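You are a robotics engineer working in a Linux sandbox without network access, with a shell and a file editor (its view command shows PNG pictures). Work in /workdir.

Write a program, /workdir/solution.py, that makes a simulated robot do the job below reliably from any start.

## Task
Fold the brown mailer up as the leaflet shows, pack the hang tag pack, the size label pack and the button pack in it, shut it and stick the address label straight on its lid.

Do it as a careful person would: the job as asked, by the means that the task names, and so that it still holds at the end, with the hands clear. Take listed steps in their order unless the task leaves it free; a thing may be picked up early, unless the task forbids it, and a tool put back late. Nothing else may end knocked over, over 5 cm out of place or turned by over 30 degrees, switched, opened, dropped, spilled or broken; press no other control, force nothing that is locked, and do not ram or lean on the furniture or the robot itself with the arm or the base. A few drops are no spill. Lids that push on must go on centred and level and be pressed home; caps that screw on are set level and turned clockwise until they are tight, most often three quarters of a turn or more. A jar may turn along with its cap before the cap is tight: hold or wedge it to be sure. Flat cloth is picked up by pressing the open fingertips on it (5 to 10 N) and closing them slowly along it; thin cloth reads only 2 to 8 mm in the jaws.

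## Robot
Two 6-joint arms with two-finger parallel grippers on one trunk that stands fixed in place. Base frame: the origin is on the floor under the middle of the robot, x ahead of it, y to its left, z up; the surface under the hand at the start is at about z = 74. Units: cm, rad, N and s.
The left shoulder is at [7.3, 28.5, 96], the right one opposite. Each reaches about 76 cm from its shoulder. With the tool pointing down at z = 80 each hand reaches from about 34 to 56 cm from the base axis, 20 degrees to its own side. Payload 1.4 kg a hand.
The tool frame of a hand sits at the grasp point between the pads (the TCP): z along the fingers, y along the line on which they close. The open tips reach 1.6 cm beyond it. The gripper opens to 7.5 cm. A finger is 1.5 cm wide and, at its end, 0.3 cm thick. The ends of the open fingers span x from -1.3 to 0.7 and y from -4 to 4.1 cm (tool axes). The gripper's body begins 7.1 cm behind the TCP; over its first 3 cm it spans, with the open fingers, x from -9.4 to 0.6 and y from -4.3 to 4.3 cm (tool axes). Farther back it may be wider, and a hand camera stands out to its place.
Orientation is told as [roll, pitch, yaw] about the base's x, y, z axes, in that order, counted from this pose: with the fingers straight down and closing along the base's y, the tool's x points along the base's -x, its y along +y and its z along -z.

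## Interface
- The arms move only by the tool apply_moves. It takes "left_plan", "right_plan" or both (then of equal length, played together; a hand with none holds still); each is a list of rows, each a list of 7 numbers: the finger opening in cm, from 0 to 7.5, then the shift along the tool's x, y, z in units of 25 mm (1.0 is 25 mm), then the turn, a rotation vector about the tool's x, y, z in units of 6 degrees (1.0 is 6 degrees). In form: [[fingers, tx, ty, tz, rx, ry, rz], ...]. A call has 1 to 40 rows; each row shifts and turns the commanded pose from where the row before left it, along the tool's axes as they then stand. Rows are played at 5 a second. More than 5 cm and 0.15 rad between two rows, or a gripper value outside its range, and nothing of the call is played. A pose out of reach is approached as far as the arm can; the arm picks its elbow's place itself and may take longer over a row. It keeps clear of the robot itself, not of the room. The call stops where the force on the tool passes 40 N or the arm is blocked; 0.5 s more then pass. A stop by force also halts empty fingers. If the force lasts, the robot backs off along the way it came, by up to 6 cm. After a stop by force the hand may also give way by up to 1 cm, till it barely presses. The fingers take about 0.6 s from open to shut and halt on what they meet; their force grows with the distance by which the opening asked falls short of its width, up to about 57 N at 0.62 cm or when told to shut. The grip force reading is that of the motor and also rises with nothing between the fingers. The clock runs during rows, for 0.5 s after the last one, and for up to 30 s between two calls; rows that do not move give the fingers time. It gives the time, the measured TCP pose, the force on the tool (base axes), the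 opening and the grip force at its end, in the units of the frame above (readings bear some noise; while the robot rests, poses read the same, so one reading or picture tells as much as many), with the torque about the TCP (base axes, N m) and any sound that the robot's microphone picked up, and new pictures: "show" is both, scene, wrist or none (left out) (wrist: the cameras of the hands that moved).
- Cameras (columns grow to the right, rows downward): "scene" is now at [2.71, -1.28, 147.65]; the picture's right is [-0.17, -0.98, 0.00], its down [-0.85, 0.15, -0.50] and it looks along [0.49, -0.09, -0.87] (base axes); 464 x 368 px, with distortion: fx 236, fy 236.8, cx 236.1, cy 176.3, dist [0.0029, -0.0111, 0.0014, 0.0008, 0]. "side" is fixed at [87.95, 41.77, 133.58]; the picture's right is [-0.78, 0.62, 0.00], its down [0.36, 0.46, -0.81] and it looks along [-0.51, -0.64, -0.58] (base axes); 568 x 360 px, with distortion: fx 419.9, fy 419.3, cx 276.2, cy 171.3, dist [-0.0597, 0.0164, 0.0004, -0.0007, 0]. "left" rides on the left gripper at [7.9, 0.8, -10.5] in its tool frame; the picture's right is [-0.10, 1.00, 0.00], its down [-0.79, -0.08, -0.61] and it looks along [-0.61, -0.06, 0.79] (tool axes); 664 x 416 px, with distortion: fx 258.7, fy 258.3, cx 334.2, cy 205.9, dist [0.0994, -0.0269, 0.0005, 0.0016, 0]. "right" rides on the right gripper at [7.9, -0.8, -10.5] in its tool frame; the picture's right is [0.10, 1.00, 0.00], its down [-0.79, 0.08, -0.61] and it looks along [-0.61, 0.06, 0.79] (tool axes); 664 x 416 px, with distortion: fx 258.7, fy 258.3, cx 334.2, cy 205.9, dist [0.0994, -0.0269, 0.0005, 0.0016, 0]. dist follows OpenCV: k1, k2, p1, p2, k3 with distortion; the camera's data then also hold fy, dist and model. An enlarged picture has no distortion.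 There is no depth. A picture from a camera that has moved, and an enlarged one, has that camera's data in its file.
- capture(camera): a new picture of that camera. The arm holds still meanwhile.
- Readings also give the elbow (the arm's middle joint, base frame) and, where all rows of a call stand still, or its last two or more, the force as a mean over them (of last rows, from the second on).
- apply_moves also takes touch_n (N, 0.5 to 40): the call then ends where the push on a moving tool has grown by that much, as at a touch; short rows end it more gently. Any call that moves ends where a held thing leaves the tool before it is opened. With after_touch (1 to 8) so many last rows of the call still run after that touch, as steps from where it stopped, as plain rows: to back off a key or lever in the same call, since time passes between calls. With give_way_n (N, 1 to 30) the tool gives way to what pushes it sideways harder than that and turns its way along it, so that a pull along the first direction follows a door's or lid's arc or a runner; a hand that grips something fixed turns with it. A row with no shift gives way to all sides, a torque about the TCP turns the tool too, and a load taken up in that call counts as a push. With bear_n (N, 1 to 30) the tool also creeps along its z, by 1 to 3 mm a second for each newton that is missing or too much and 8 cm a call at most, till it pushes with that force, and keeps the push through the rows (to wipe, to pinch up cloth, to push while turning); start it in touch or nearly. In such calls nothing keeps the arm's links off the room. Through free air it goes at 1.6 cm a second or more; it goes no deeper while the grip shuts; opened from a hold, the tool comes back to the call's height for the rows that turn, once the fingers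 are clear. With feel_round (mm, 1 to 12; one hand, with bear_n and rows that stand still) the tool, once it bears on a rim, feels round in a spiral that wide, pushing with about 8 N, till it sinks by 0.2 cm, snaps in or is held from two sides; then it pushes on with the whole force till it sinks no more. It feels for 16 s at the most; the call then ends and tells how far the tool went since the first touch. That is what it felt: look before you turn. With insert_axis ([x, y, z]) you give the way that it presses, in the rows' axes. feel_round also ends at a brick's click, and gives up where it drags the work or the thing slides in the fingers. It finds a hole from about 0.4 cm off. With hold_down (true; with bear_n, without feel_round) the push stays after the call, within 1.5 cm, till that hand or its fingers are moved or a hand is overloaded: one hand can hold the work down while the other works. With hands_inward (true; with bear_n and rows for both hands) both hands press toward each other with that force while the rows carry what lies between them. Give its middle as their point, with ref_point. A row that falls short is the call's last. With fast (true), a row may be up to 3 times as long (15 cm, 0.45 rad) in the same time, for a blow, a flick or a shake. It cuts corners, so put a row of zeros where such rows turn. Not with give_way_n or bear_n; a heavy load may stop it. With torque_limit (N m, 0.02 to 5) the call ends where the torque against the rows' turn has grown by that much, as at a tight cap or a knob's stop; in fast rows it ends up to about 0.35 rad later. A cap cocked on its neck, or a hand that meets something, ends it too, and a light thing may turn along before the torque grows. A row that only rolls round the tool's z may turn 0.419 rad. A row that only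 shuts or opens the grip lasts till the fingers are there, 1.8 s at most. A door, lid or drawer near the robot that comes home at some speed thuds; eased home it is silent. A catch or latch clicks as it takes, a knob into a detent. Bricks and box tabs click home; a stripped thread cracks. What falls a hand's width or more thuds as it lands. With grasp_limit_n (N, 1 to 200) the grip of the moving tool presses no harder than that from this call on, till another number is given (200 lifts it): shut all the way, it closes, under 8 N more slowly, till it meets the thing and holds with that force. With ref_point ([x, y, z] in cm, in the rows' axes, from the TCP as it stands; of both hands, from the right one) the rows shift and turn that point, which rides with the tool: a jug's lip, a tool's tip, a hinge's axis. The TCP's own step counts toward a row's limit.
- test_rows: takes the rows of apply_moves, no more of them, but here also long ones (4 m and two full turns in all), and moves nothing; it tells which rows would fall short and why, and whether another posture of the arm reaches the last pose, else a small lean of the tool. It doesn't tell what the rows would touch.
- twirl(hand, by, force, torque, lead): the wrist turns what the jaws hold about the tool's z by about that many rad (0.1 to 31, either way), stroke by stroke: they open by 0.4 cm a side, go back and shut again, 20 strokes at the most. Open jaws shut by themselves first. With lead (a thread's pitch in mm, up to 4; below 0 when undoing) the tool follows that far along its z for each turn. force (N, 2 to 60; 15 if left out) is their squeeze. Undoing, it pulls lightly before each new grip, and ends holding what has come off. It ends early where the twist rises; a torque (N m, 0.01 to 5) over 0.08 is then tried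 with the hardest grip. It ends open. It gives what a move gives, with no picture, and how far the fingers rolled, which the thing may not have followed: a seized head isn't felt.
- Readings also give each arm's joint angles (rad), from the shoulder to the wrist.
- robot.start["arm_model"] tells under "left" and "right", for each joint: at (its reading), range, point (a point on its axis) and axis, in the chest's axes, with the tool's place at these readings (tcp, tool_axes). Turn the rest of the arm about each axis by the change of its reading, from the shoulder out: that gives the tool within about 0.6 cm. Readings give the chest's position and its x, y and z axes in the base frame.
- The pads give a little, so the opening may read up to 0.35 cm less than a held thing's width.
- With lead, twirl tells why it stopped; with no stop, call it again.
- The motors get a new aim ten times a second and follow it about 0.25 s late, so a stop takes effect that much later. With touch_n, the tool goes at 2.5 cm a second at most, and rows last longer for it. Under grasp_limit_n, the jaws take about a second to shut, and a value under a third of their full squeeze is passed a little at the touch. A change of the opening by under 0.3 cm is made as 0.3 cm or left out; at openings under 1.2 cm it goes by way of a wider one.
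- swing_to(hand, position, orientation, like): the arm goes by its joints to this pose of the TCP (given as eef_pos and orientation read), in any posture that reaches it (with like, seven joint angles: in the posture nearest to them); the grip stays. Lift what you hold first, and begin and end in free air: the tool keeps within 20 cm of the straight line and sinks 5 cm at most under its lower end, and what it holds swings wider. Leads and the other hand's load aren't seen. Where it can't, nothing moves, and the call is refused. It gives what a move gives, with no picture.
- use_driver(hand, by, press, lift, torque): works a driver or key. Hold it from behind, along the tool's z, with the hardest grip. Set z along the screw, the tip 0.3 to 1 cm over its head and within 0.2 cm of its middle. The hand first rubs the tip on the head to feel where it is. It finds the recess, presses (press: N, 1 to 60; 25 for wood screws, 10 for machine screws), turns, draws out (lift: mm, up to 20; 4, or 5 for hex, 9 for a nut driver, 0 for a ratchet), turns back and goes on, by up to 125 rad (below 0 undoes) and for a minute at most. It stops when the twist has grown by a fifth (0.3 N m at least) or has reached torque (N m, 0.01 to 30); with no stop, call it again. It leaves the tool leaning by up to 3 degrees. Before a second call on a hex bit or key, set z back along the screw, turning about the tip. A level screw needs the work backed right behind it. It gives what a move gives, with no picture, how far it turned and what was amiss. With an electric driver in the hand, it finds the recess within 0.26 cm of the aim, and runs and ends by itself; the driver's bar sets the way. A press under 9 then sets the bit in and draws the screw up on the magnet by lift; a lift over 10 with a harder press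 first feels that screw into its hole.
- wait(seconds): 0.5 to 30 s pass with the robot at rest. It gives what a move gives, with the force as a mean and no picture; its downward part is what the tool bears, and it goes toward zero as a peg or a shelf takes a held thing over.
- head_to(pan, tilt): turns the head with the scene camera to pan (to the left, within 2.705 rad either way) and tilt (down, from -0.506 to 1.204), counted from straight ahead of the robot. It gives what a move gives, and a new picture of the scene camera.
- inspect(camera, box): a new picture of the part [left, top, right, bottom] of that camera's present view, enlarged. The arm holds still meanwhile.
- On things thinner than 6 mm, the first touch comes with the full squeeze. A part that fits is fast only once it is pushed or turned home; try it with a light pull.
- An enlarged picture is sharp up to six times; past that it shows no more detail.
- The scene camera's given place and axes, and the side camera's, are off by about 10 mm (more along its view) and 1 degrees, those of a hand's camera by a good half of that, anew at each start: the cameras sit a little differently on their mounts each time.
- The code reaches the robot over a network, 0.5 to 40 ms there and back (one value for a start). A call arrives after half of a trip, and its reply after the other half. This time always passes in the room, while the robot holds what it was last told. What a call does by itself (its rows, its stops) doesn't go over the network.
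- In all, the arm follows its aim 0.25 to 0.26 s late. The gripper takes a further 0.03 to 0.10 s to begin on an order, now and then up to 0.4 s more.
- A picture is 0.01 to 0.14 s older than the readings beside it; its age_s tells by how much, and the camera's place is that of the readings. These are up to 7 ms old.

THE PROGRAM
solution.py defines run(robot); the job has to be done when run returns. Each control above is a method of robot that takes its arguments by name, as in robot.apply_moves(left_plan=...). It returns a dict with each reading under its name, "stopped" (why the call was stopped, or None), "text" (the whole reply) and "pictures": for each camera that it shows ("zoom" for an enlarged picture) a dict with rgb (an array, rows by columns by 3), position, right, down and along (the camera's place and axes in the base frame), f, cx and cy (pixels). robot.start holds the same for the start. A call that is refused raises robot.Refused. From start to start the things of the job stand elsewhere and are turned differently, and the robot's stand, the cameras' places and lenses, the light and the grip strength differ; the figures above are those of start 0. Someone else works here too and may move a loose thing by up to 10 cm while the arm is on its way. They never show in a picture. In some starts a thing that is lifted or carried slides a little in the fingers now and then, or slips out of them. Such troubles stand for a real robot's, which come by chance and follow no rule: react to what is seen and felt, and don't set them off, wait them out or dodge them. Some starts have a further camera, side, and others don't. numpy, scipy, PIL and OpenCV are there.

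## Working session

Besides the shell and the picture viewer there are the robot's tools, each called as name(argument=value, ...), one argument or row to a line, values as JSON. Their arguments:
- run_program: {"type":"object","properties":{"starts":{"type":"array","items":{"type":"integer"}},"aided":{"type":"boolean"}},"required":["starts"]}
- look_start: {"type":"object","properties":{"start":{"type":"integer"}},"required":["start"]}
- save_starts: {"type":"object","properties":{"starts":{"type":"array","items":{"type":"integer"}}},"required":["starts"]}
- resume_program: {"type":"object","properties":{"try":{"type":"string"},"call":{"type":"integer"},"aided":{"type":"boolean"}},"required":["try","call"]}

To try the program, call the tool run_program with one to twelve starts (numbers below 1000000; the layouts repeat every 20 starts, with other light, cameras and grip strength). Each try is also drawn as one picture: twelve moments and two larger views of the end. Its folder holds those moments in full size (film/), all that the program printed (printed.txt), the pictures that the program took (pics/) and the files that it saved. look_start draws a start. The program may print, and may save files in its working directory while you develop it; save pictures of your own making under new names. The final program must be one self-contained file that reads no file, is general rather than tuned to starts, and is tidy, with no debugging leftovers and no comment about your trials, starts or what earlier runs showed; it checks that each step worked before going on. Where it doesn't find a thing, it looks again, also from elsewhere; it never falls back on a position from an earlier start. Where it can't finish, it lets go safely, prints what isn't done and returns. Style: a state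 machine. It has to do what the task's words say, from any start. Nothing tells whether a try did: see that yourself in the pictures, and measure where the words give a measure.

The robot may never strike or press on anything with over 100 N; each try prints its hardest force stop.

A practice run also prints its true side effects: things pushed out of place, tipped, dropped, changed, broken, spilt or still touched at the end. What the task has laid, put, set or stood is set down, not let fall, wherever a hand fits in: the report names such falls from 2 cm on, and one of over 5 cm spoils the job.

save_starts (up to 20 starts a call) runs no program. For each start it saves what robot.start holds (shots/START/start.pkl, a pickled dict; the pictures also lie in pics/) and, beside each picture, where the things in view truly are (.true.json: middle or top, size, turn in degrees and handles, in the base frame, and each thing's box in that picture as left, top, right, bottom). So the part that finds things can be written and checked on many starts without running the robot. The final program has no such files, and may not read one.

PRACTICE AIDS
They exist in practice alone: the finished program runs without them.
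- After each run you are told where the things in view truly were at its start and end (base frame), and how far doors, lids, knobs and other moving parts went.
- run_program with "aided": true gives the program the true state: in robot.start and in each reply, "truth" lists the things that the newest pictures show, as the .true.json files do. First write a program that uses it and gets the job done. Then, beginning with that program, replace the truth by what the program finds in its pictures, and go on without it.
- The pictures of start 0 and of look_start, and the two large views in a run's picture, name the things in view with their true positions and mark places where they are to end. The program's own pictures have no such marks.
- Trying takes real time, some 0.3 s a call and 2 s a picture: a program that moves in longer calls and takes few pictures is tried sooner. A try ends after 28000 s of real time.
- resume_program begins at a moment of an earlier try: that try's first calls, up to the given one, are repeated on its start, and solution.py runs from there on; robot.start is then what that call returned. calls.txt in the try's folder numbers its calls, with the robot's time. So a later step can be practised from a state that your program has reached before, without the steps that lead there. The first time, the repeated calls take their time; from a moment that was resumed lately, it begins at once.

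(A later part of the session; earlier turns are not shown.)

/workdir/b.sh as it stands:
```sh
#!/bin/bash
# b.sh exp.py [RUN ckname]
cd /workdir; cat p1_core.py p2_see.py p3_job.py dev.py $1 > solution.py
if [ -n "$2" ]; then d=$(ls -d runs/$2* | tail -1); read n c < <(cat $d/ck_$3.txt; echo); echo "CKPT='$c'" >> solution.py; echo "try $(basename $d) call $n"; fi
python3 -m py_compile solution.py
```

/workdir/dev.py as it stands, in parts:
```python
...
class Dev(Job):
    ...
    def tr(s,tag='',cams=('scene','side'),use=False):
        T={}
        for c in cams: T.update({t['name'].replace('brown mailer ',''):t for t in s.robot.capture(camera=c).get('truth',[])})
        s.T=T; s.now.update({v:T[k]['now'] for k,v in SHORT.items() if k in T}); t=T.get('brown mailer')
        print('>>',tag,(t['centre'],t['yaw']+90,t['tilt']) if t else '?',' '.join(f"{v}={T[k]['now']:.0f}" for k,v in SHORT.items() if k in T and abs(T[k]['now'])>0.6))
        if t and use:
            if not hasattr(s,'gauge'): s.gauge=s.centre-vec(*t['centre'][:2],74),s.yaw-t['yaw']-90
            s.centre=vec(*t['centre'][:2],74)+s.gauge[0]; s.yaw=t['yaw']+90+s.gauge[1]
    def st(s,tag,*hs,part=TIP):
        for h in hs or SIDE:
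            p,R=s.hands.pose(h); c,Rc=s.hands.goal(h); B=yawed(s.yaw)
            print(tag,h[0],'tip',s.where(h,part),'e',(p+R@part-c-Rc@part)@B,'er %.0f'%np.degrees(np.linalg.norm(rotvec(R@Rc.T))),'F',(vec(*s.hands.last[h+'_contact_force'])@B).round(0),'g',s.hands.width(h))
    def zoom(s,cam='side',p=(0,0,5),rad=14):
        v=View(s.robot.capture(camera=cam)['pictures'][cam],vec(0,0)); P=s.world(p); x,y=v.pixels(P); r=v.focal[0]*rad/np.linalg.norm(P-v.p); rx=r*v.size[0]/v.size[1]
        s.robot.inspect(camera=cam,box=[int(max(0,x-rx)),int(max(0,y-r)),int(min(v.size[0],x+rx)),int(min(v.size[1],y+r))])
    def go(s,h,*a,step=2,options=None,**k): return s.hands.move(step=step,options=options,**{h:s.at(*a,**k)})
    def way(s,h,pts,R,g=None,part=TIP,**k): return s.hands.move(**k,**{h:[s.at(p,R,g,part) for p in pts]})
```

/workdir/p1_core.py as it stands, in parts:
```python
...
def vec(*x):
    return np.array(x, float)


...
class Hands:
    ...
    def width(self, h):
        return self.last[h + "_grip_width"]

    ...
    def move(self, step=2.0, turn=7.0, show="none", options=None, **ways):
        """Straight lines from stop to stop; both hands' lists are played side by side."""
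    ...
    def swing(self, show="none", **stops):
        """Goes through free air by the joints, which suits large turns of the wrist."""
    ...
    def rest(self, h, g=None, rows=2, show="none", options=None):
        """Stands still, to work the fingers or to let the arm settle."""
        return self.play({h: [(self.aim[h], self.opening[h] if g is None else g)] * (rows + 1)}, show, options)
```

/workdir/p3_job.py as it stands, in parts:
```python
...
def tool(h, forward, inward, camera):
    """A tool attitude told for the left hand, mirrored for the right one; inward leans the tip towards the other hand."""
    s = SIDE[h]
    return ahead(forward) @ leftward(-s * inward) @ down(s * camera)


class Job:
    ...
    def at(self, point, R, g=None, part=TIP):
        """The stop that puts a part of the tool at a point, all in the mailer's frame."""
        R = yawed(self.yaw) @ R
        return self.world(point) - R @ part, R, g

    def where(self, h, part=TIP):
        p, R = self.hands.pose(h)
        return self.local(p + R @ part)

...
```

```bash
cd /workdir && cat p2_see.py x1.py chk.py geom.py mon.py
```

```text
# ---------------------------------------------------------------- the mailer's shape

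def both_sides(half):
    return half + [(u, -v) for u, v in half[::-1]]


def panel_table():
    """name: (parent, point on the crease, crease axis, outline), all on the flat blank."""
    notch = [(-11.85 + 1.05 * s, 1.05 * c) for c, s in map(cos_sin, (90, 60, 30, 0))]
    corner = [(26.0 + 2.45 * s, 4.8 + 2.45 * c) for c, s in map(cos_sin, (0, 22, 45, 68, 90))]
    panels = {
        "base": (None, (0, 0), (0, 1), both_sides([(-5.67, 8.83), (5.67, 8.83)])),
        "front": ("base", (-5.67, 0), (0, 1), both_sides(notch + [(-11.85, 8.5), (-5.67, 8.5)])),
        "back": ("base", (5.67, 0), (0, -1), both_sides([(5.67, 8.5), (11.97, 8.5)])),
        "lid": ("back", (11.97, 0), (0, -1), both_sides([(11.97, 7.66), (22.9, 7.66)])),
        "tuck": ("lid", (22.95, 0), (0, -1), both_sides([(22.95, 7.25)] + corner)),
    }
    ear = [(5.98, 8.5), (5.98, 13.4), (6.3, 13.65), (10.15, 13.65), (11.5, 11.3), (11.75, 8.5)]
    inner = [(5.35, 15.81), (5.1, 21.8), (4.05, 21.8), (3.9, 22.1), (2.1, 22.1), (1.9, 21.8)]
    wing = [(12.15, 7.66), (12.4, 8.6), (12.8, 9.6), (13.5, 10.6), (15.0, 12.0), (16.7, 13.0), (20.3, 13.0), (22.25, 7.66)]
    for side, s in SIDE.items():
        for name, parent, crease, outline in (
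                ("front ear", "front", 8.5, [(-u, v) for u, v in ear]),
                ("back ear", "back", 8.5, ear),
                ("outer", "base", 8.83, [(-5.8, 8.83), (-5.8, 15.1), (5.8, 15.1), (5.8, 8.83)]),
                ("top", side + " outer", 15.14, [(-5.4, 15.14), (-5.4, 15.81), (5.4, 15.81), (5.4, 15.14)]),
                ("inner", side + " top", 15.81, inner + [(-u, v) for u, v in inner[::-1]]),
                ("wing", "lid", 7.66, wing)):
            panels[f"{side} {name}"] = (parent, (0, s * crease), (s, 0), [(u, s * v) for u, v in outline])
    return panels


PANELS = panel_table()
CARD = 0.3
GRID, GRID_ORIGIN = 20, vec(22, 30)      # cells per cm, and the base's middle, in maps of the flat blank


def outline_map():
    """Signed distance from the flat blank's outline, negative inside."""
    inside = np.zeros((60 * GRID, 60 * GRID), np.uint8)
    for *_, outline in PANELS.values():
        cv2.fillPoly(inside, [np.round((np.array(outline) + GRID_ORIGIN) * GRID).astype(np.int32)], 1)
    inside = cv2.morphologyEx(inside, cv2.MORPH_CLOSE, np.ones((7, 7)))
    signed = cv2.distanceTransform(1 - inside, cv2.DIST_L2, 5) - cv2.distanceTransform(inside, cv2.DIST_L2, 5)
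    return cv2.GaussianBlur(signed / GRID, (0, 0), 1)


OUTLINE = outline_map()


# ---------------------------------------------------------------- pictures

CARD_TINT = vec(0.43, 0.19)              # ln(R/B) and ln(R/G), over those of the table


def sample(image, xy):
    flat = xy.reshape(xy.shape[0], -1, 2).astype(np.float32)
    out = cv2.remap(image, flat[..., 0], flat[..., 1], cv2.INTER_LINEAR, borderMode=cv2.BORDER_REPLICATE)
    return out.reshape(xy.shape[:-1] + image.shape[2:])


class View:
    """A picture with its camera's pose, as brightness and tint relative to the table."""

    def __init__(self, picture, white=None):
        self.rgb = picture["rgb"]
        self.size = vec(self.rgb.shape[1], self.rgb.shape[0])
        self.p = vec(*picture["position"])
        self.R = Rotation.from_matrix(np.array([picture["right"], picture["down"], picture["along"]]).T).as_matrix()
        self.focal = vec(picture["f"], picture.get("fy", picture["f"]))
        self.middle = vec(picture["cx"], picture["cy"])
        self.lens = vec(*picture.get("dist", [0] * 5))
        log = np.log(cv2.GaussianBlur(self.rgb.astype(np.float32), (0, 0), 0.8) + 4)
        self.light = log.mean(-1)
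        tint = np.stack([log[..., 0] - log[..., 2], log[..., 0] - log[..., 1]], -1)
        self.white = self.table_tint(tint) if white is None else white
        self.tint = (tint - self.white).astype(np.float32)

    def table_tint(self, tint):
        spots = np.mgrid[30:60:0.5, -40:20:0.5, TABLE:TABLE + 1].reshape(3, -1).T
        pixels = self.pixels(spots[self.shows(spots)])
        light, tint = sample(self.light, pixels), sample(tint, pixels)
        tint = tint[light > np.percentile(light, 60)]
        return np.median(tint[tint[:, 0] < np.percentile(tint[:, 0], 10) + 0.15], 0)

    def pixels(self, points, pose=None):
        p, R = pose or (self.p, self.R)
        d = (points - p) @ R
        depth = np.maximum(d[..., 2], 1e-3)
        x, y = np.clip(d[..., 0] / depth, -1.6, 1.6), np.clip(d[..., 1] / depth, -1.2, 1.2)
        k1, k2, p1, p2, k3 = self.lens
        r = x * x + y * y
        gain = 1 + r * (k1 + r * (k2 + r * k3))
        bent = [x * gain + 2 * p1 * x * y + p2 * (r + 2 * x * x), y * gain + p1 * (r + 2 * y * y) + 2 * p2 * x * y]
        return np.stack(bent, -1) * self.focal + self.middle

    def shows(self, points, border=2):
        pixels = self.pixels(points)
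        return ((pixels > border) & (pixels < self.size - 1 - border)).all(-1) & ((points - self.p) @ self.R[:, 2] > 1)

    def rays(self, pixels):
        """Directions in the camera's own axes."""
        K = np.array([[self.focal[0], 0, self.middle[0]], [0, self.focal[1], self.middle[1]], [0, 0, 1]])
        flat = cv2.undistortPoints(np.asarray(pixels, float).reshape(-1, 1, 2), K, self.lens)[:, 0]
        return np.c_[flat, np.ones(len(flat))]

    def on_level(self, pixels, z):
        d = self.rays(pixels) @ self.R.T
        return self.p + d * ((z - self.p[2]) / np.minimum(d[:, 2], -0.02))[:, None]

    def brown(self):
        off = self.tint - CARD_TINT
        mask = ((off[..., 0] > -0.22) & (off[..., 0] < 0.25) & (abs(off[..., 1] - 0.42 * off[..., 0]) < 0.08)).astype(np.uint8)
        return cv2.morphologyEx(cv2.morphologyEx(mask, cv2.MORPH_OPEN, np.ones((3, 3))), cv2.MORPH_CLOSE, np.ones((3, 3)))

    def card_rim(self):
        """Rays to where the largest stretches of card end against the table."""
        count, labels, stats, _ = cv2.connectedComponentsWithStats(self.brown())
        if count < 2:
            return np.zeros((0, 3))
        area = stats[1:, cv2.CC_STAT_AREA]
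        mask = np.isin(labels, 1 + np.flatnonzero(area > 0.2 * area.max())).astype(np.uint8)
        rim = np.vstack([c[:, 0] for c in cv2.findContours(mask, cv2.RETR_EXTERNAL, cv2.CHAIN_APPROX_NONE)[0]])[::2].astype(float)
        soft = cv2.GaussianBlur(mask.astype(np.float32), (0, 0), 2)
        out = -np.stack([sample(cv2.Sobel(soft, -1, 1, 0), rim), sample(cv2.Sobel(soft, -1, 0, 1), rim)], -1)
        out /= np.linalg.norm(out, axis=1)[:, None] + 1e-9
        beyond = rim + 5 * out
        free = ((rim > 4) & (rim < self.size - 5)).all(1) & (sample(self.tint, beyond)[:, 0] < 0.15)
        free &= sample(self.light, beyond) > sample(self.light, rim - 6 * out) - 0.1
        return self.rays((rim + 0.5 * out)[free]) if free.any() else np.zeros((0, 3))


def rim_miss(rays, p, R, centre, yaw):
    """How far rays from a camera pass the outline of a flat blank (cm, as seen from about 20 cm)."""
    B = yawed(yaw)
    d, eye = rays @ R.T @ B, (p - centre) @ B
    drop = np.minimum(d[:, 2], -0.05)
    miss = [sample(OUTLINE, ((eye + d * ((z - eye[2]) / drop)[:, None])[:, :2] + GRID_ORIGIN) * GRID) for z in (0, CARD)]
    return np.minimum(*miss) * np.maximum(0.6, 20 * drop / -eye[2]) * np.sqrt(-drop / np.linalg.norm(d, axis=1))


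def finger_ends(g):
    """The two fingers' corners that stand out farthest in the hand camera's picture."""
    return np.array([(0.6, s * (g / 2 + 0.19), 1.6) for s in (1, -1)])


def find_finger_ends(views, guesses):
    """Where those corners are, in pictures whose background changes while the fingers stay."""
    red = np.percentile([v.rgb[..., 0] for v in views], 75, axis=0).astype(np.float32)
    found = []
    for x, y in np.round(guesses).astype(int):
        patch = cv2.resize(cv2.GaussianBlur(red[y - 25:y + 30, x - 30:x + 30], (0, 0), 0.5), None, fx=4, fy=4, interpolation=cv2.INTER_CUBIC)
        level = (np.percentile(patch, 4) + np.percentile(patch, 60)) / 2
        _, labels, stats, _ = cv2.connectedComponentsWithStats((patch < level).astype(np.uint8))
        rows, columns = np.nonzero(labels == 1 + stats[1:, cv2.CC_STAT_AREA].argmax())
        found.append((vec(columns[rows <= rows.min() + 6].mean(), rows.min() - 0.5) + 0.5) / 4 - 0.5 + (x - 30, y - 25))
    return np.array(found)


def mounted(mount, errors):
    """A hand camera's true place and axes in the tool frame."""
    return mount[0] + errors[15:18], rot(errors[18:21]) @ mount[1]


def fit_arm(arm, shots, mount, width, centre, yaw):
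    """An arm's errors from its camera's (view, joints) of the flat blank; also the share of rim that fits."""
    first = shots[0][0]
    ends = find_finger_ends([view for view, _ in shots], first.pixels(finger_ends(width), mount))
    rims = [(view.card_rim(), q) for view, q in shots]
    rims = [(rays, q) for rays, q in rims if len(rays) > 30]
    if len(rims) < 4:
        return arm.errors, 0.0

    def camera(q, errors):
        (p, R), (place, axes) = arm.true_pose(q, errors), mounted(mount, errors)
        return p + R @ place, R @ axes

    def linearised(errors):
        parts = [slopes(lambda x: 0.02 * (first.pixels(finger_ends(width), mounted(mount, x)) - ends).ravel(), errors, [1e-4] * 21)] * 600
        for rays, q in rims:
            parts.append(through_pose(lambda p, R: rim_miss(rays, p, R, centre, yaw), lambda x: camera(q, x), errors))
        return np.concatenate([e for e, _ in parts]), np.vstack([J for _, J in parts])

    errors = robust_fit(linearised, Arm.USUAL, Arm.SPREAD, [3, 3, 2, 2, 1, 1, 0.5, 0.5, 0.3, 0.3, 0.2, 0.2, 0.15, 0.15], 0.6)
    return errors, np.mean([np.mean(abs(rim_miss(rays, *camera(q, errors), centre, yaw)) < 0.2) for rays, q in rims])


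def search_blank(view):
    """The flat blank's rough place and turn in a head picture, and the share of it that shows."""
    cell, low = 0.5, vec(-15, -70)
    grid = np.mgrid[0:240, 0:280].transpose(1, 2, 0) * cell + low
    spots = np.dstack([grid, np.full(grid.shape[:2], TABLE)])
    seen = sample(view.brown().astype(np.float32), view.pixels(spots)) * view.shows(spots)
    patch = np.mgrid[-62:63, -62:63].transpose(1, 2, 0) * cell
    best = (-np.inf,)
    for yaw in range(-180, 180, 4):
        signed = sample(OUTLINE, (patch @ yawed(yaw)[:2, :2] + GRID_ORIGIN) * GRID)
        shape = np.where(signed < 0, 1.0, np.where(signed < 2, -1.0, 0.0)).astype(np.float32)
        score = cv2.matchTemplate(seen.astype(np.float32), shape, cv2.TM_CCORR) / (signed < 0).sum()
        at = np.unravel_index(score.argmax(), score.shape)
        best = max(best, (score.max(), yaw, *((vec(*at) + 62) * cell + low)))
    return vec(best[2], best[3], TABLE), float(best[1]), best[0]


def head_pose(view, errors):
    return view.p + view.R @ errors[:3], view.R @ rot(errors[3:])


def fit_blank(view, centre, yaw, with_head):
    """The flat blank's exact place and turn, a correction of the head camera, and the share of rim that fits."""
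    rays = view.card_rim()
    if len(rays) < 30:
        return centre, yaw, np.zeros(6), 0.0

    def camera(x):
        (p, R), B = head_pose(view, x[3:]), yawed(x[2])
        return (p - vec(x[0], x[1], TABLE)) @ B, B.T @ R

    def residual(p, R):
        return rim_miss(rays, p, R, np.zeros(3), 0.0)

    spread = np.r_[5, 5, 10, np.r_[[1.0] * 3, np.radians([1.0] * 3)] * (1 if with_head else 1e-3)]
    x = robust_fit(lambda x: through_pose(residual, camera, x), np.r_[centre[:2], yaw, np.zeros(6)], spread,
                   [2, 1, 1, 0.5, 0.3, 0.2, 0.15, 0.1, 0.1], 0.2)
    return vec(x[0], x[1], TABLE), x[2], x[3:], np.mean(abs(residual(*camera(x))) < 0.2)

def run(robot):
    b=Dev(robot); H=b.hands
    if not b.name:
        b.park(); b.find_blank(True); b.tr('',use=True)
        for h in SIDE: print(h,'%.2f'%b.calibrate_hand(h))
        b.ck('cal')
    RL=tool('left',0,35,90); h='right'; v=-6.5; C=vec(.6,0,1.6)
    H.swing(left=b.at((2,3,6),RL,4,C),right=b.at((-13,v,6),tool(h,15,25,90),0))
    b.go('left',(2,3,-1.7),RL,4,C,step=1); b.st('hold','left',part=C); b.tr('',['scene'],True)
    def arc(a,r,n=0):
        c,s=cos_sin(a); return vec(-5.67-r*c-n*s,v,.15+r*s-n*c)
    for lean,lat,g,over in((5,0,5,.7),(10,0,3,.5),(10,0,3,.9),(20,0,3,.5),(20,0,3,.9),(17,0,0,.5),(17,0,0,.9),(25,0,0,.7),(12,5,3,.7),(12,-5,3,.7),(30,0,3,.7)):
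        R=tool(h,lean,lat,90); sg=-np.sign(R[0,1]); part=vec(.6*np.sign(lat),sg*g/2 if g else -sg*.25,1.6)
        b.go(h,(-12.6,v,1.5),R,g,part); b.way(h,[(-12.6,v,.5),(-12.6,v,-.4)],R,g,part,step=.3); t0=b.where(h,part)
        b.way(h,[(-12.6,v,t0[2]-.05),(-11.85+over,v,t0[2]-.05)],R,g,part,step=.15); t1=b.where(h,part)
        b.way(h,[arc(a,6.18-over) for a in range(0,16,1)],R,g,part); t2=b.where(h,part)
        b.tr(f'{lean} {lat} {g} {over} {t0[::2]}{t1[::2]}{t2[::2]}',['scene'],True)
        b.go(h,(-12.6,v,1.8),R,g,part)
from geom import *
import geom
from lib import *
def chk(tag,ang,L=None,R=None,c=(39,0,74),yaw=0,ims=None,views=((200,25),(270,10)),skip=()):
    c=A(*c); B=Rz(yaw); bx=box(ang,c,B); o=tag; P={}; g=[(bx,(90,150,215))]
    for h,T,col in(('left',L,(230,150,110)),('right',R,(120,200,120))):
        if T is None: continue
        tip,Rr,gg=T; Rw=B@Rr; P[h],q,e=arm(h,c+B@A(*tip)-Rw@A(0,0,1.6),Rw,gg); g.append((P[h],col))
        m=np.minimum(q-K[h].lim[:,0],K[h].lim[:,1]-q); d=dist([p for p in P[h] if p.name!='tip'],[b for b in bx if b.name not in skip])
        zt=min(p.V[:,2].min() for p in P[h] if p.name not in('tip','fin'))-74
        o+=f' | {h[0]} ik{e:.1f} j{m.argmin()}:{m.min():.2f} box{d[0]:.1f}({d[1]},{d[2]}) pl{dist(P[h],PLAT)[0]:.1f} z{zt:.1f}'
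    if len(P)==2: d=dist(P['left'],P['right']); o+=f' | LR {d[0]:.1f}({d[1]},{d[2]})'
    print(o)
    if ims is not None:
        for az,el in views: ims.append(render(g,c+(0,0,10),az,el,span=55))
import numpy as np, cv2, pickle
from scipy.spatial import ConvexHull
from scipy.spatial.transform import Rotation as Rot
from kin import Kin
def A(*x): return np.array(x,float)
def rv(v): return Rot.from_rotvec(v).as_matrix()
def mir(p): return p+[(u,-v) for u,v in p[::-1]]
PANELS={'base':(None,None,None,mir([(-5.67,8.83),(5.67,8.83)])),
 'F':('base',(-5.67,0),(0,1),mir([(-11.85,8.5),(-5.67,8.5)])),
 'B':('base',(5.67,0),(0,-1),mir([(5.67,8.5),(11.97,8.5)])),
 'lid':('B',(11.97,0),(0,-1),mir([(11.97,7.66),(22.95,7.66)])),
 'tk':('lid',(22.95,0),(0,-1),mir([(22.95,7.25),(26.2,7.25),(27.2,6.9),(28.1,6.),(28.45,5.)]))}
for n,s in(('l',1),('r',-1)):
    f=lambda p:[(u,s*v) for u,v in p]
    PANELS[n+'fe']=('F',(0,s*8.5),(s,0),f([(-6,8.5),(-6,13.55),(-10.1,13.55),(-11.6,11.2),(-11.7,8.5)]))
    PANELS[n+'be']=('B',(0,s*8.5),(s,0),f([(6,8.5),(6,13.55),(10.1,13.55),(11.6,11.2),(11.7,8.5)]))
    PANELS[n+'o']=('base',(0,s*8.83),(s,0),f([(-5.75,8.83),(-5.75,15.14),(5.75,15.14),(5.75,8.83)]))
    PANELS[n+'t']=(n+'o',(0,s*15.14),(s,0),f([(-5.5,15.14),(-5.5,15.81),(5.5,15.81),(5.5,15.14)]))
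    PANELS[n+'i']=(n+'t',(0,s*15.81),(s,0),f([(-5.3,15.81),(-5.3,21.9),(5.3,21.9),(5.3,15.81)]))
    PANELS[n+'w']=('lid',(0,s*7.66),(s,0),f([(12.1,7.66),(12.6,9.4),(13.3,10.4),(15,12),(16.7,12.95),(20.3,12.95),(22.25,7.66)]))
def box_frames(ang):
    F={}
    for n,(par,pt,ax,_) in PANELS.items():
        if par is None: F[n]=(np.eye(3),np.zeros(3)); continue
        R=rv(A(*ax,0)*np.radians(ang.get(n,0))); p=A(*pt,.15); Rp,tp=F[par]
        F[n]=(Rp@R,tp+Rp@(p-R@p))
    return F
class Cvx:
    def __init__(s,V,name='',ds=.6):
        s.name=name; V=np.array(V,float); h=ConvexHull(V); s.V=V; s.T=h.simplices; s.E=h.equations; S=[V]
        for t in V[h.simplices]:
            n=int(max(np.linalg.norm(t-np.roll(t,1,0),axis=1))/ds)+1; i,j=np.triu_indices(n+1); w=np.c_[i,j-i,n-j]/n; S.append(w@t)
        S=np.vstack(S); s.S=S[np.unique(np.round(S/(ds*.5)),axis=0,return_index=True)[1]]
    def at(s,R,t):
        o=object.__new__(Cvx); o.name=s.name; o.T=s.T; o.V=s.V@R.T+t; o.S=s.S@R.T+t; n=s.E[:,:3]@R.T; o.E=np.c_[n,s.E[:,3]-n@t]; return o
def cd(a,b,far=4):
    gap=np.linalg.norm(np.maximum(0,np.maximum(a.V.min(0)-b.V.max(0),b.V.min(0)-a.V.max(0))))
    if gap>far: return gap
    f=lambda a,b:(a.S@b.E[:,:3].T+b.E[:,3]).max(1).min()
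    x,y=f(a,b),f(b,a)
    if min(x,y)<=0: return min(x,y)
    from scipy.spatial import cKDTree
    return max(gap,min(x,y),cKDTree(a.S).query(b.S)[0].min()-.25)
def dist(As,Bs,far=4): return min((cd(a,b,far),a.name,b.name) for a in As for b in Bs)
def boxv(x,y,z): return [(a,b,c) for a in x for b in y for c in z]
def cyl(p,q,r,n=10):
    p,q=A(*p),A(*q); z=(q-p)/np.linalg.norm(q-p); x=np.cross(z,(.3,.5,.81)); x/=np.linalg.norm(x); y=np.cross(z,x)
    return [e+r*(x*np.cos(t)+y*np.sin(t)) for e in(p,q) for t in np.arange(n)*2*np.pi/n]
PC={n:Cvx([(u,v,z) for u,v in P[3] for z in(0,.3)],n,.5) for n,P in PANELS.items()}
def box(ang,c=(0,0,0),B=np.eye(3)):
    return [PC[n].at(B@R,B@t+c) for n,(R,t) in box_frames(ang).items()]
FING={}
for s in(1,-1):
    FING[s]=[Cvx([(x,s*y,z) for z,xs,ys in((1.6,(-.55,.65),(0,.24)),(-1.2,(-3,.65),(0,.75))) for x in xs for y in ys],'tip',.3),
      Cvx([(x,s*y,z) for z,xs,ys in((-1.2,(-3,.65),(0,.75)),(-4.5,(-6.2,.65),(.3,2.15)),(-5.7,(-7.5,.65),(.4,2.7))) for x in xs for y in ys],'fin'),
      Cvx(boxv((-9.4,.65),(s*.4,s*2.7),(-6.9,-5.7)),'mount')]
BODY=[Cvx(boxv((-9.2,.6),(-4.4,4.4),(-8.9,-6.9)),'body',1),Cvx(cyl((-4.3,0,-8.9),(-4.3,0,-15),3),'motor',1),Cvx(boxv((-9.3,-7.3),(-1.7,1.7),(-11,-9)),'conn',1)]
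CAM={h:[Cvx([A(8.6,s*.85,-11.6)+rv((0,-.65,0))@v for v in np.array(boxv(*[(-1.1,1.1)]*3))],'cam'),Cvx(cyl((-1.3,0,-11.8),(8,s*.85,-11.8),.5,4),'stalk')] for h,s in(('left',1),('right',-1))}
def hand(h,p,R,g):
    return [f.at(R,p+R[:,1]*s*g/2) for s in(1,-1) for f in FING[s]]+[b.at(R,p) for b in BODY+CAM[h]]
_S=pickle.load(open('/workdir/shots/12/start.pkl','rb')); K={h:Kin(_S['arm_model'][h]) for h in('left','right')}
U={'w':Cvx(cyl((0,0,-3),(0,0,9.5),3.),'wrist5',1.2),'p':Cvx(cyl((0,0,-4),(0,0,4),3.5),'wrist4',1.2),'l':Cvx(boxv((-3,3),(-3.3,3.3),(0,7.4)),'link4',1.2),'f':Cvx(cyl((0,0,0),(0,0,25),3.4),'fore',1.5),'u':Cvx(cyl((0,0,0),(0,0,26),3.6),'upper',1.5)}
def fr(z,y):
    z=z/np.linalg.norm(z); y=y-z*(y@z); y/=np.linalg.norm(y); return np.c_[np.cross(y,z),y,z]
def arm(h,p,R,g,q=None):
    q,e=K[h].ik(p,R,q); _,_,P,X=K[h].fk(q); out=P[4]-P[3]; o=X[4]*np.sign(out@X[4]); w=P[4]-o*(out@o)
    return hand(h,p,R,g)+[U['w'].at(fr(o,X[3]),w),U['p'].at(fr(X[3],o),P[3]),U['l'].at(fr(w-P[3],X[3]),P[3]),U['f'].at(fr(P[3]-P[2],X[3]),P[2]),U['u'].at(fr(P[2]-P[1],X[3]),P[1])],q,e
PLAT=[Cvx(boxv((-8,15.5),(-43,45),(78,86.3)),'platform',2)]
def render(groups,c,az,el,span=40,W=420,H=340):
    az,el=np.radians([az,el]); f=-A(np.cos(el)*np.cos(az),np.cos(el)*np.sin(az),np.sin(el)); r=A(-np.sin(az),np.cos(az),0); d=np.cross(f,r)
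    im=np.full((H,W,3),235,np.uint8); Z=np.full((H,W),1e9); yy,xx=np.mgrid[:H,:W]; k=W/span
    for parts,col in groups:
        for o in parts:
            P=(o.V-c)@np.c_[r,d,f]*k+(W/2,H/2,0)
            for t,e in zip(o.T,o.E):
                if e[:3]@f>-1e-3: continue
                T=P[t]; x0,y0=np.maximum(0,np.floor(T[:,:2].min(0))).astype(int); x1,y1=np.minimum((W,H),np.ceil(T[:,:2].max(0))+1).astype(int)
                if x1<=x0 or y1<=y0: continue
                M=np.c_[T[:,:2],np.ones(3)]
                if abs(np.linalg.det(M))<1e-3: continue
                w=np.stack([xx[y0:y1,x0:x1],yy[y0:y1,x0:x1],np.ones((y1-y0,x1-x0))],-1)@np.linalg.inv(M); z=w@T[:,2]; m=(w.min(-1)>-.01)&(z<Z[y0:y1,x0:x1])
                Z[y0:y1,x0:x1][m]=z[m]; im[y0:y1,x0:x1][m]=A(*col)*(.45+.55*abs(e[:3]@(-f*.7+(0.2,0.1,.45)))).clip(0,1)
    return im
def scene(ang,c,L=None,R=None,B=np.eye(3)):
    g=[(box(ang,c,B),(90,150,215))]
    if L: g.append((arm('left',*L)[0],(230,150,110)))
    if R: g.append((arm('right',*R)[0],(120,200,120)))
    return g
def sheet(ims,cols):
    ims=ims+[ims[0]*0]*(-len(ims)%cols); cv2.imwrite('/workdir/v/g.png',np.vstack([np.hstack(ims[i:i+cols]) for i in range(0,len(ims),cols)]))
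import sys,glob,cv2,numpy as np
# mon.py run pattern cols width [i j k...]
d=sorted(glob.glob(f'/workdir/runs/{sys.argv[1]}*'))[-1]; f=sorted(sum([glob.glob(f'{d}/pics/*{p}*.png') for p in sys.argv[2].split(',')],[]))
cols=int(sys.argv[3]); W=int(sys.argv[4])
if len(sys.argv)>5: f=eval('f['+sys.argv[5]+']') if ':' in sys.argv[5] else [f[int(i)] for i in sys.argv[5:]]
ims=[]
for x in f:
    i=cv2.imread(x); H=int(W*0.66); k=min(W/i.shape[1],H/i.shape[0]); i=cv2.resize(i,None,fx=k,fy=k,interpolation=cv2.INTER_AREA if k<1 else cv2.INTER_CUBIC)
    i=(255*(i/255.)**0.75).astype(np.uint8)
    o=np.zeros((H,W,3),np.uint8); o[:i.shape[0],:i.shape[1]]=i[:H,:W]; cv2.putText(o,x.split('/')[-1][:-4],(3,14),0,.5,(0,0,255),1); ims.append(o)
ims+=[ims[0]*0]*(-len(ims)%cols)
cv2.imwrite('/workdir/v/m.png',np.vstack([np.hstack(ims[r:r+cols]) for r in range(0,len(ims),cols)])); print(d,len(f))
```

View /workdir/start0/pics/000_side.png

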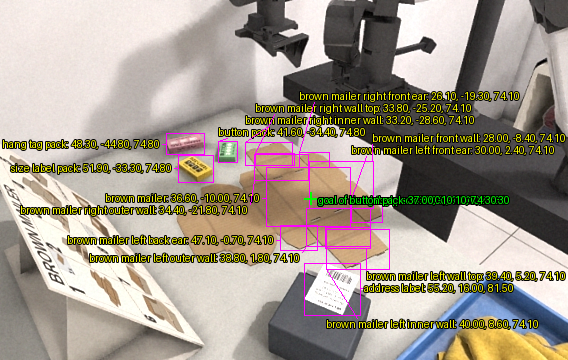

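```bash
cd /workdir && cat > x1.py <<'EOF'

def run(robot):
    b=Dev(robot); H=b.hands
    h='right'; v=-4.0; g=7.5; A=vec(0,-g/2,1.6)
    for lim,press in((6,1.7),):
        R=tool(h,2.4,0,90)
        H.swing(right=b.at((-4.8,v,4),R,g,A))
        b.way(h,[(-4.8,v,1),(-4.8,v,.3-press)],R,g,A,step=.6); b.st('pressed',h,part=A)
        H.rest(h,0,3,options=dict(grasp_limit_n=lim)); b.st('shut',h,part=A); print(H.last['right_grasp_force']); b.tr('',['scene'])
        A=vec(0,-H.width(h)/2,1.6); p=b.where(h,A); p[2]=.3-press
        for a in (-3,-8,-15,-22,-30):
            H.move(turn=2,right=b.at(p,tool(h,a,0,90),0,A)); b.st(f'a{a}',h,part=A); b.tr('',['side'])
        b.zoom(p=(-8,v,2),rad=9)
        H.rest(h,7.5,3); b.tr('',['side'])
EOF
./b.sh x1.py 022 cal
```

```text
try 022_start9 call 48
```

resume_program(
  try="022_start9",
  call=48,
  aided=true,
)

```text
start 9: the program ran to its end; ended at 93 s after 18 calls; force stops 0; side effects: parcel front is still touched; picture: runs/024_start9/film.png
truly, at the start (base frame, cm): brown mailer middle [39.2, 0.7, 74.1], turned -84.0 degrees; hang tag pack middle [48.7, -31.8, 74.8], turned 155.0 degrees; brown mailer inside top [39.6, 0.7, 74.3], turned -84.0 degrees; size label pack middle [55.3, -17.5, 74.8], turned -117.0 degrees; button pack middle [30.2, -20.9, 74.8], turned -93.0 degrees; address label middle [50.1, 25.4, 81.5], turned -56.0 degrees; brown mailer left front ear middle [29.4, 10.7, 74.1], turned to -0.0 degrees (shut 90.0, open 0.0); brown mailer left outer wall middle [37.9, 12.6, 74.1], turned to -0.0 degrees (shut 90.0, open 0.0); brown mailer left wall top middle [37.5, 16.1, 74.1], turned to 0.0 degrees (shut 90.0, open 0.0); brown mailer right inner wall middle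 [41.2, -18.1, 74.1], turned to 0.0 degrees (shut 90.0, open 0.0); brown mailer front wall middle [30.4, -0.2, 74.1], turned to 0.0 degrees (shut 90.0, open 0.0); brown mailer left inner wall middle [37.1, 19.5, 74.1], turned to 0.0 degrees (shut 90.0, open 0.0); brown mailer right front ear middle [31.7, -11.2, 74.1], turned to -0.0 degrees (shut 90.0, open 0.0); brown mailer right wall top middle [40.8, -14.7, 74.1], turned to 0.0 degrees (shut 90.0, open 0.0); brown mailer right outer wall middle [40.4, -11.2, 74.1], turned to -0.0 degrees (shut 90.0, open 0.0); brown mailer left back ear middle [46.6, 12.5, 74.1], turned to 0.0 degrees (shut 90.0, open 0.0)
truly, at the end (base frame, cm): brown mailer middle [38.7, 0.6, 74.2], turned -84.0 degrees; hang tag pack middle [48.7, -31.8, 74.8], turned 155.0 degrees; brown mailer inside top [39.1, 0.7, 74.3], turned -84.0 degrees; size label pack middle [55.3, -17.5, 74.8], turned -117.0 degrees; button pack middle [30.2, -20.9, 74.8], turned -93.0 degrees; address label middle [50.1, 25.4, 81.5], turned -56.0 degrees; brown mailer front wall middle [29.9, -0.3, 74.1], turned to 0.0 degrees (shut 90.0, open 0.0); brown mailer right front ear middle [31.2, -11.2, 74.2], turned to 0.1 degrees (shut 90.0, open 0.0); brown mailer right outer wall middle [39.9, -11.3, 74.2], turned to 0.0 degrees (shut 90.0, open 0.0); brown mailer left front ear middle [28.9, 10.7, 74.2], turned to 0.0 degrees (shut 90.0, open 0.0); brown mailer right wall top middle [40.3, -14.8, 74.2], turned to 0.0 degrees (shut 90.0, open 0.0); brown mailer right inner wall middle [40.6, -18.2, 74.2], turned to 0.0 degrees (shut 90.0, open 0.0); brown mailer left outer wall middle [37.4, 12.6, 74.2], turned to 0.1 degrees (shut 90.0, open 0.0); brown mailer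 back wall middle [47.4, 1.5, 74.2], turned to -0.0 degrees (shut 90.0, open 0.0); brown mailer right back ear middle [48.4, -9.4, 74.2], turned to 0.0 degrees (shut 90.0, open 0.0); brown mailer left wall top middle [37.1, 16.0, 74.2], turned to -0.0 degrees (shut 90.0, open 0.0)
truly, parts that move: brown mailer left front ear turns from 90 (shut) to 0 (open) degrees: -0 at the start, -0 to -0 on the way, 0 at the end; brown mailer left outer wall turns from 90 (shut) to 0 (open) degrees: -0 at the start, -0 to 0.2 on the way, 0.1 at the end; brown mailer left wall top turns from 90 (shut) to 0 (open) degrees: 0 at the start, 0 to 0 on the way, -0 at the end; brown mailer right inner wall turns from 90 (shut) to 0 (open) degrees: 0 at the start, 0 to 0 on the way, 0 at the end; brown mailer front wall turns from 90 (shut) to 0 (open) degrees: 0 at the start, 0 to 9.9 on the way, 0 at the end; brown mailer left inner wall turns from 90 (shut) to 0 (open) degrees: 0 at the start, 0 to 0 on the way, 0 at the end; brown mailer right front ear turns from 90 (shut) to 0 (open) degrees: -0 at the start, -0 to 0.1 on the way, 0.1 at the end; brown mailer right wall top turns from 90 (shut) to 0 (open) degrees: 0 at the start, 0 to 0 on the way, 0 at the end
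pressed r tip [-4.65 -3.97  0.37] e [0.15 0.03 1.77] er 0 F [-2. -1.  8.] g 7.49
shut r tip [-4.84 -3.97  0.4 ] e [-0.04  0.03  1.8 ] er 1 F [-2.  0. 12.] g 5.63
4.8
>>  ([39.5, 0.8, 74.2], 6.0, 0) 
a-3 r tip [-5.81 -3.98  0.38] e [-0.04 -0.01  1.78] er 1 F [-3. -0. 10.] g 5.63
>>  ([39.5, 0.8, 74.2], 6.0, 0) F=5
a-8 r tip [-5.78 -3.98  0.44] e [-0.01 -0.01  1.84] er 1 F [-5. -1.  9.] g 5.63
>>  ([39.5, 0.8, 74.1], 6.0, 0) F=10
a-15 r tip [-5.15 -3.73  0.07] e [0.63 0.24 1.47] er 2 F [4. 2. 5.] g 2.05
>>  ([39.0, 0.8, 74.2], 6.0, 0) 
a-22 r tip [-5.04 -3.75 -0.43] e [0.73 0.21 0.97] er 2 F [-0. -1.  2.] g 0.0
>>  ([38.7, 0.7, 74.2], 6.0, 0) 
a-30 r tip [-5.37 -3.83 -0.76] e [0.4  0.14 0.64] er 1 F [-4. -2.  3.] g 0.0
>>  ([38.5, 0.7, 74.2], 6.0, 0) 
>>  ([38.7, 0.6, 74.2], 6.0, 0)
```

```bash
cd /workdir
cat > x1.py <<'EOF'

def run(robot):
    b=Dev(robot); H=b.hands
    h='right'; v=-4.0
    for lim,press,t0 in((5,3.0,1.5),(8,3.0,1.0),(8,3.8,0.5)):
        g=7.5; A=vec(0,-g/2,1.6); print('---',lim,press,t0)
        R=tool(h,t0,0,90)
        H.swing(right=b.at((-4.6,v,4),R,g,A))
        b.way(h,[(-4.6,v,1),(-4.6,v,.3-press)],R,g,A,step=.6); b.st('pressed',h,part=A)
        H.rest(h,0,3,options=dict(grasp_limit_n=lim)); A=vec(0,-H.width(h)/2,1.6); b.st('shut',h,part=A); b.tr('',['scene'],True)
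        p=b.where(h,A); p[2]=.3-press
        for a in (-5,-12,-20,-30):
            H.move(turn=2,right=b.at(p,tool(h,a,0,90),0,A)); b.st(f'a{a}',h,part=A); b.tr('',['side'])
            if H.width(h)<5: break
        b.zoom(p=(-8,v,2),rad=9)
        H.rest(h,7.5,3); b.go(h,(-4.6,v,4),R,g,A); b.tr('',['scene'],True)
        if b.now['F']>3: break
EOF
./b.sh x1.py 022 cal
```

```text
try 022_start9 call 48
```

resume_program(
  try="022_start9",
  call=48,
  aided=true,
)

```text
start 9: the program ran to its end; ended at 126 s after 45 calls; force stops 0; side effects: none; picture: runs/025_start9/film.png
truly, at the start (base frame, cm): brown mailer middle [39.2, 0.7, 74.1], turned -84.0 degrees; hang tag pack middle [48.7, -31.8, 74.8], turned 155.0 degrees; brown mailer inside top [39.6, 0.7, 74.3], turned -84.0 degrees; size label pack middle [55.3, -17.5, 74.8], turned -117.0 degrees; button pack middle [30.2, -20.9, 74.8], turned -93.0 degrees; address label middle [50.1, 25.4, 81.5], turned -56.0 degrees; brown mailer left front ear middle [29.4, 10.7, 74.1], turned to -0.0 degrees (shut 90.0, open 0.0); brown mailer left outer wall middle [37.9, 12.6, 74.1], turned to -0.0 degrees (shut 90.0, open 0.0); brown mailer left wall top middle [37.5, 16.1, 74.1], turned to 0.0 degrees (shut 90.0, open 0.0); brown mailer right inner wall middle [41.2, -18.1, 74.1], turned to 0.0 degrees (shut 90.0, open 0.0); brown mailer front wall middle [30.4, -0.2, 74.1], turned to 0.0 degrees (shut 90.0, open 0.0); brown mailer left inner wall middle [37.1, 19.5, 74.1], turned to 0.0 degrees (shut 90.0, open 0.0); brown mailer right front ear middle [31.7, -11.2, 74.1], turned to -0.0 degrees (shut 90.0, open 0.0); brown mailer right wall top middle [40.8, -14.7, 74.1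], turned to 0.0 degrees (shut 90.0, open 0.0); brown mailer right outer wall middle [40.4, -11.2, 74.1], turned to -0.0 degrees (shut 90.0, open 0.0); brown mailer left back ear middle [46.6, 12.5, 74.1], turned to 0.0 degrees (shut 90.0, open 0.0)
truly, at the end (base frame, cm): brown mailer middle [38.0, 0.7, 74.2], turned -84.0 degrees; hang tag pack middle [48.7, -31.8, 74.8], turned 155.0 degrees; brown mailer inside top [38.4, 0.7, 74.3], turned -84.0 degrees; size label pack middle [55.3, -17.5, 74.8], turned -117.0 degrees; button pack middle [30.2, -20.9, 74.8], turned -93.0 degrees; address label middle [50.1, 25.4, 81.5], turned -56.0 degrees; brown mailer front wall middle [29.3, -0.2, 74.4], turned to 4.4 degrees (shut 90.0, open 0.0); brown mailer right front ear middle [30.5, -11.1, 74.4], turned to 0.0 degrees (shut 90.0, open 0.0); brown mailer right outer wall middle [39.2, -11.3, 74.2], turned to 0.0 degrees (shut 90.0, open 0.0); brown mailer right wall top middle [39.5, -14.8, 74.2], turned to -0.0 degrees (shut 90.0, open 0.0); brown mailer left front ear middle [28.3, 10.8, 74.4], turned to 0.1 degrees (shut 90.0, open 0.0); brown mailer right inner wall middle [39.8, -18.2, 74.2], turned to -0.0 degrees (shut 90.0, open 0.0); brown mailer back wall middle [46.8, 1.5, 74.2], turned to -0.0 degrees (shut 90.0, open 0.0); brown mailer right back ear middle [47.7, -9.4, 74.2], turned to 0.0 degrees (shut 90.0, open 0.0); brown mailer left outer wall middle [36.8, 12.6, 74.2], turned to 0.0 degrees (shut 90.0, open 0.0); brown mailer left wall top middle [36.5, 16.1, 74.2], turned to -0.0 degrees (shut 90.0, open 0.0)
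truly, parts that move: brown mailer left front ear turns from 90 (shut) to 0 (open) degrees: -0 at the start, -0 to 0.1 on the way, 0.1 at the end; brown mailer left outer wall turns from 90 (shut) to 0 (open) degrees: -0 at the start, -0 to 0.2 on the way, 0 at the end; brown mailer left wall top turns from 90 (shut) to 0 (open) degrees: 0 at the start, 0 to 0 on the way, -0 at the end; brown mailer right inner wall turns from 90 (shut) to 0 (open) degrees: 0 at the start, 0 to 0 on the way, -0 at the end; brown mailer front wall turns from 90 (shut) to 0 (open) degrees: 0 at the start, 0 to 14.7 on the way, 4.4 at the end; brown mailer left inner wall turns from 90 (shut) to 0 (open) degrees: 0 at the start, 0 to 0 on the way, 0 at the end; brown mailer right front ear turns from 90 (shut) to 0 (open) degrees: -0 at the start, -0 to -0 on the way, 0 at the end; brown mailer right wall top turns from 90 (shut) to 0 (open) degrees: 0 at the start, 0 to 0 on the way, -0 at the end
--- 5 3.0 1.5
pressed r tip [-4.47 -4.03  0.32] e [ 0.13 -0.03  3.02] er 1 F [-4. -2. 15.] g 7.49
shut r tip [-4.57 -4.06  0.31] e [ 0.13 -0.06  3.02] er 1 F [-3. -0. 17.] g 7.3
>>  ([39.1, 0.7, 74.1], 6.0, 0) 
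a-5 r tip [-4.48 -4.05  0.31] e [-0.02  0.02  3.01] er 2 F [-6.  1. 14.] g 7.3
>>  ([39.1, 0.7, 74.1], 6.0, 0) F=7
a-12 r tip [-4.47 -4.08  0.33] e [-0.   -0.01  3.03] er 2 F [-4. -2. 13.] g 7.26
>>  ([39.1, 0.7, 74.1], 6.0, 0) F=15
a-20 r tip [-3.96 -3.97  0.13] e [0.51 0.1  2.83] er 1 F [ 2.  1. 12.] g 5.47
>>  ([38.9, 0.7, 74.1], 6.0, 0) 
a-30 r tip [-3.65 -4.03 -0.46] e [0.82 0.04 2.24] er 2 F [-2. -2.  9.] g 2.91
>>  ([38.5, 0.6, 74.2], 6.0, 0) 
>>  ([38.5, 0.6, 74.2], 6.0, 0) 
--- 8 3.0 1.0
pressed r tip [-4.38 -4.01  0.32] e [ 0.22 -0.01  3.02] er 1 F [-5. -1. 17.] g 7.49
shut r tip [-4.57 -4.    0.33] e [ 0.13 -0.    3.03] er 1 F [-3. -2. 17.] g 7.3
>>  ([38.5, 0.6, 74.1], 6.0, 0) 
a-5 r tip [-4.55 -4.02  0.31] e [ 0.02 -0.02  3.01] er 2 F [-4.  0. 15.] g 7.3
>>  ([38.5, 0.6, 74.1], 6.0, 0) F=7
a-12 r tip [-3.88 -3.96  0.12] e [0.68 0.05 2.82] er 2 F [-2. -2. 13.] g 4.83
>>  ([38.4, 0.7, 74.1], 6.0, 0) 
>>  ([38.4, 0.6, 74.2], 6.0, 0) 
--- 8 3.8 0.5
pressed r tip [-4.41 -4.09  0.29] e [ 0.19 -0.09  3.79] er 2 F [-4. -2. 22.] g 7.46
shut r tip [-4.46 -4.09  0.27] e [ 0.21 -0.09  3.77] er 2 F [-5. -0. 19.] g 7.36
>>  ([38.4, 0.6, 74.1], 6.0, 0) 
a-5 r tip [-4.46 -4.11  0.3 ] e [-0.   -0.02  3.8 ] er 3 F [-5.  2. 18.] g 7.33
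>>  ([38.4, 0.7, 74.1], 6.0, 0) F=6
a-12 r tip [-4.46 -4.14  0.3 ] e [ 0.01 -0.05  3.8 ] er 2 F [-4. -0. 15.] g 7.3
>>  ([38.4, 0.7, 74.1], 6.0, 0) F=15
a-20 r tip [-3.71 -4.03 -0.08] e [0.76 0.06 3.42] er 2 F [-1. -2. 13.] g 4.42
>>  ([38.0, 0.7, 74.1], 5.0, 0) F=4
>>  ([38.0, 0.7, 74.2], 6.0, 0) F=4
```

```bash
cd /workdir && cat > x1.py <<'EOF'

def run(robot):
    b=Dev(robot); H=b.hands
    h='right'; v=-4.0
    for lim,press,t0,turn in((6,3.0,2.0,7),(9,3.5,2,7),(12,4.0,2,7)):
        g=7.5; A=vec(0,-g/2,1.6); print('---',lim,press,t0)
        R=tool(h,t0,0,90)
        H.swing(right=b.at((-4.6,v,4),R,g,A))
        b.way(h,[(-4.6,v,1),(-4.6,v,.3-press)],R,g,A,step=.6); b.st('pressed',h,part=A)
        H.rest(h,0,1,options=dict(grasp_limit_n=lim)); A=vec(0,-H.width(h)/2,1.6); b.st('shut',h,part=A); print(H.last['right_grasp_force'])
        p=b.where(h,A); p[2]=.3-press
        for a in (-35,):
            H.move(turn=turn,right=[b.at(p,tool(h,x,0,90),0,A) for x in np.arange(t0-turn,a-1,-turn)]); b.st(f'a{a}',h,part=A); b.tr('',['side'])
            if H.width(h)<5: break
        b.zoom(p=(-8,v,2),rad=9)
        H.rest(h,7.5,3); b.go(h,(-4.6,v,4),R,g,A); b.tr('',['scene'],True)
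        if b.now['F']>3: break
EOF
./b.sh x1.py 022 cal
```

```text
try 022_start9 call 48
```

resume_program(
  try="022_start9",
  call=48,
  aided=true,
)

```text
start 9: the program crashed; ended at 83 s after 3 calls; force stops 0; side effects: parcel is still touched; parcel front is still touched; picture: runs/026_start9/film.png
truly, at the start (base frame, cm): brown mailer middle [39.2, 0.7, 74.1], turned -84.0 degrees; hang tag pack middle [48.7, -31.8, 74.8], turned 155.0 degrees; brown mailer inside top [39.6, 0.7, 74.3], turned -84.0 degrees; size label pack middle [55.3, -17.5, 74.8], turned -117.0 degrees; button pack middle [30.2, -20.9, 74.8], turned -93.0 degrees; address label middle [50.1, 25.4, 81.5], turned -56.0 degrees; brown mailer left front ear middle [29.4, 10.7, 74.1], turned to -0.0 degrees (shut 90.0, open 0.0); brown mailer left outer wall middle [37.9, 12.6, 74.1], turned to -0.0 degrees (shut 90.0, open 0.0); brown mailer left wall top middle [37.5, 16.1, 74.1], turned to 0.0 degrees (shut 90.0, open 0.0); brown mailer right inner wall middle [41.2, -18.1, 74.1], turned to 0.0 degrees (shut 90.0, open 0.0); brown mailer front wall middle [30.4, -0.2, 74.1], turned to 0.0 degrees (shut 90.0, open 0.0); brown mailer left inner wall middle [37.1, 19.5, 74.1], turned to 0.0 degrees (shut 90.0, open 0.0); brown mailer right front ear middle [31.7, -11.2, 74.1], turned to -0.0 degrees (shut 90.0, open 0.0); brown mailer right wall top middle [40.8, -14.7, 74.1], turned to 0.0 degrees (shut 90.0, open 0.0); brown mailer right outer wall middle [40.4, -11.2, 74.1], turned to -0.0 degrees (shut 90.0, open 0.0); brown mailer left back ear middle [46.6, 12.5, 74.1], turned to 0.0 degrees (shut 90.0, open 0.0)
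truly, at the end (base frame, cm): brown mailer middle [39.1, 0.7, 74.1], turned -84.0 degrees; hang tag pack middle [48.7, -31.8, 74.8], turned 155.0 degrees; brown mailer inside top [39.5, 0.7, 74.3], turned -84.0 degrees; size label pack middle [55.3, -17.5, 74.8], turned -117.0 degrees; button pack middle [30.2, -20.9, 74.8], turned -93.0 degrees; address label middle [50.1, 25.4, 81.5], turned -56.0 degrees; brown mailer front wall middle [30.4, -0.2, 74.2], turned to 0.0 degrees (shut 90.0, open 0.0); brown mailer right front ear middle [31.7, -11.2, 74.2], turned to 0.0 degrees (shut 90.0, open 0.0); brown mailer right outer wall middle [40.4, -11.2, 74.2], turned to 0.0 degrees (shut 90.0, open 0.0); brown mailer right wall top middle [40.8, -14.7, 74.2], turned to -0.0 degrees (shut 90.0, open 0.0); brown mailer left front ear middle [29.4, 10.7, 74.2], turned to -0.0 degrees (shut 90.0, open 0.0); brown mailer right inner wall middle [41.1, -18.1, 74.2], turned to -0.0 degrees (shut 90.0, open 0.0); brown mailer back wall middle [47.9, 1.6, 74.2], turned to -0.0 degrees (shut 90.0, open 0.0); brown mailer left outer wall middle [37.9, 12.6, 74.2], turned to 0.0 degrees (shut 90.0, open 0.0); brown mailer right back ear middle [48.9, -9.3, 74.2], turned to 0.0 degrees (shut 90.0, open 0.0); brown mailer left wall top middle [37.5, 16.1, 74.2], turned to -0.0 degrees (shut 90.0, open 0.0)
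truly, parts that move: brown mailer left front ear turns from 90 (shut) to 0 (open) degrees: -0 at the start, -0 to -0 on the way, -0 at the end; brown mailer left outer wall turns from 90 (shut) to 0 (open) degrees: -0 at the start, -0 to -0 on the way, 0 at the end; brown mailer left wall top turns from 90 (shut) to 0 (open) degrees: 0 at the start, 0 to 0 on the way, -0 at the end; brown mailer right inner wall turns from 90 (shut) to 0 (open) degrees: 0 at the start, 0 to 0 on the way, -0 at the end; brown mailer front wall turns from 90 (shut) to 0 (open) degrees: 0 at the start, 0 to 0 on the way, 0 at the end; brown mailer left inner wall turns from 90 (shut) to 0 (open) degrees: 0 at the start, 0 to 0 on the way, 0 at the end; brown mailer right front ear turns from 90 (shut) to 0 (open) degrees: -0 at the start, -0 to -0 on the way, 0 at the end; brown mailer right wall top turns from 90 (shut) to 0 (open) degrees: 0 at the start, 0 to 0 on the way, -0 at the end
--- 6 3.0 2.0
pressed r tip [-4.57 -3.9   0.34] e [0.03 0.1  3.04] er 0 F [-3. -2. 16.] g 7.49
shut r tip [-4.9  -4.    0.32] e [-0.02  0.    3.03] er 0 F [-3. -1. 17.] g 6.94
4.6
Traceback (most recent call last):
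  File "solution.py", line 638, in run
    H.move(turn=turn,right=[b.at(p,tool(h,x,0,90),0,A) for x in np.arange(t0-turn,a-1,-turn)]); b.st(f'a{a}',h,part=A); b.tr('',['side'])
    ~~~~~~^^^^^^^^^^^^^^^^^^^^^^^^^^^^^^^^^^^^^^^^^^^^^^^^^^^^^^^^^^^^^^^^^^^^^^^^^^^^^^^^^^^^
  File "solution.py", line 209, in move
    raise Trouble(f"the {h} hand does not reach {np.round(p0 + k * shift, 1)}")
<run_path>.Trouble: the right hand does not reach [33.7 -2.6 74.5]
```

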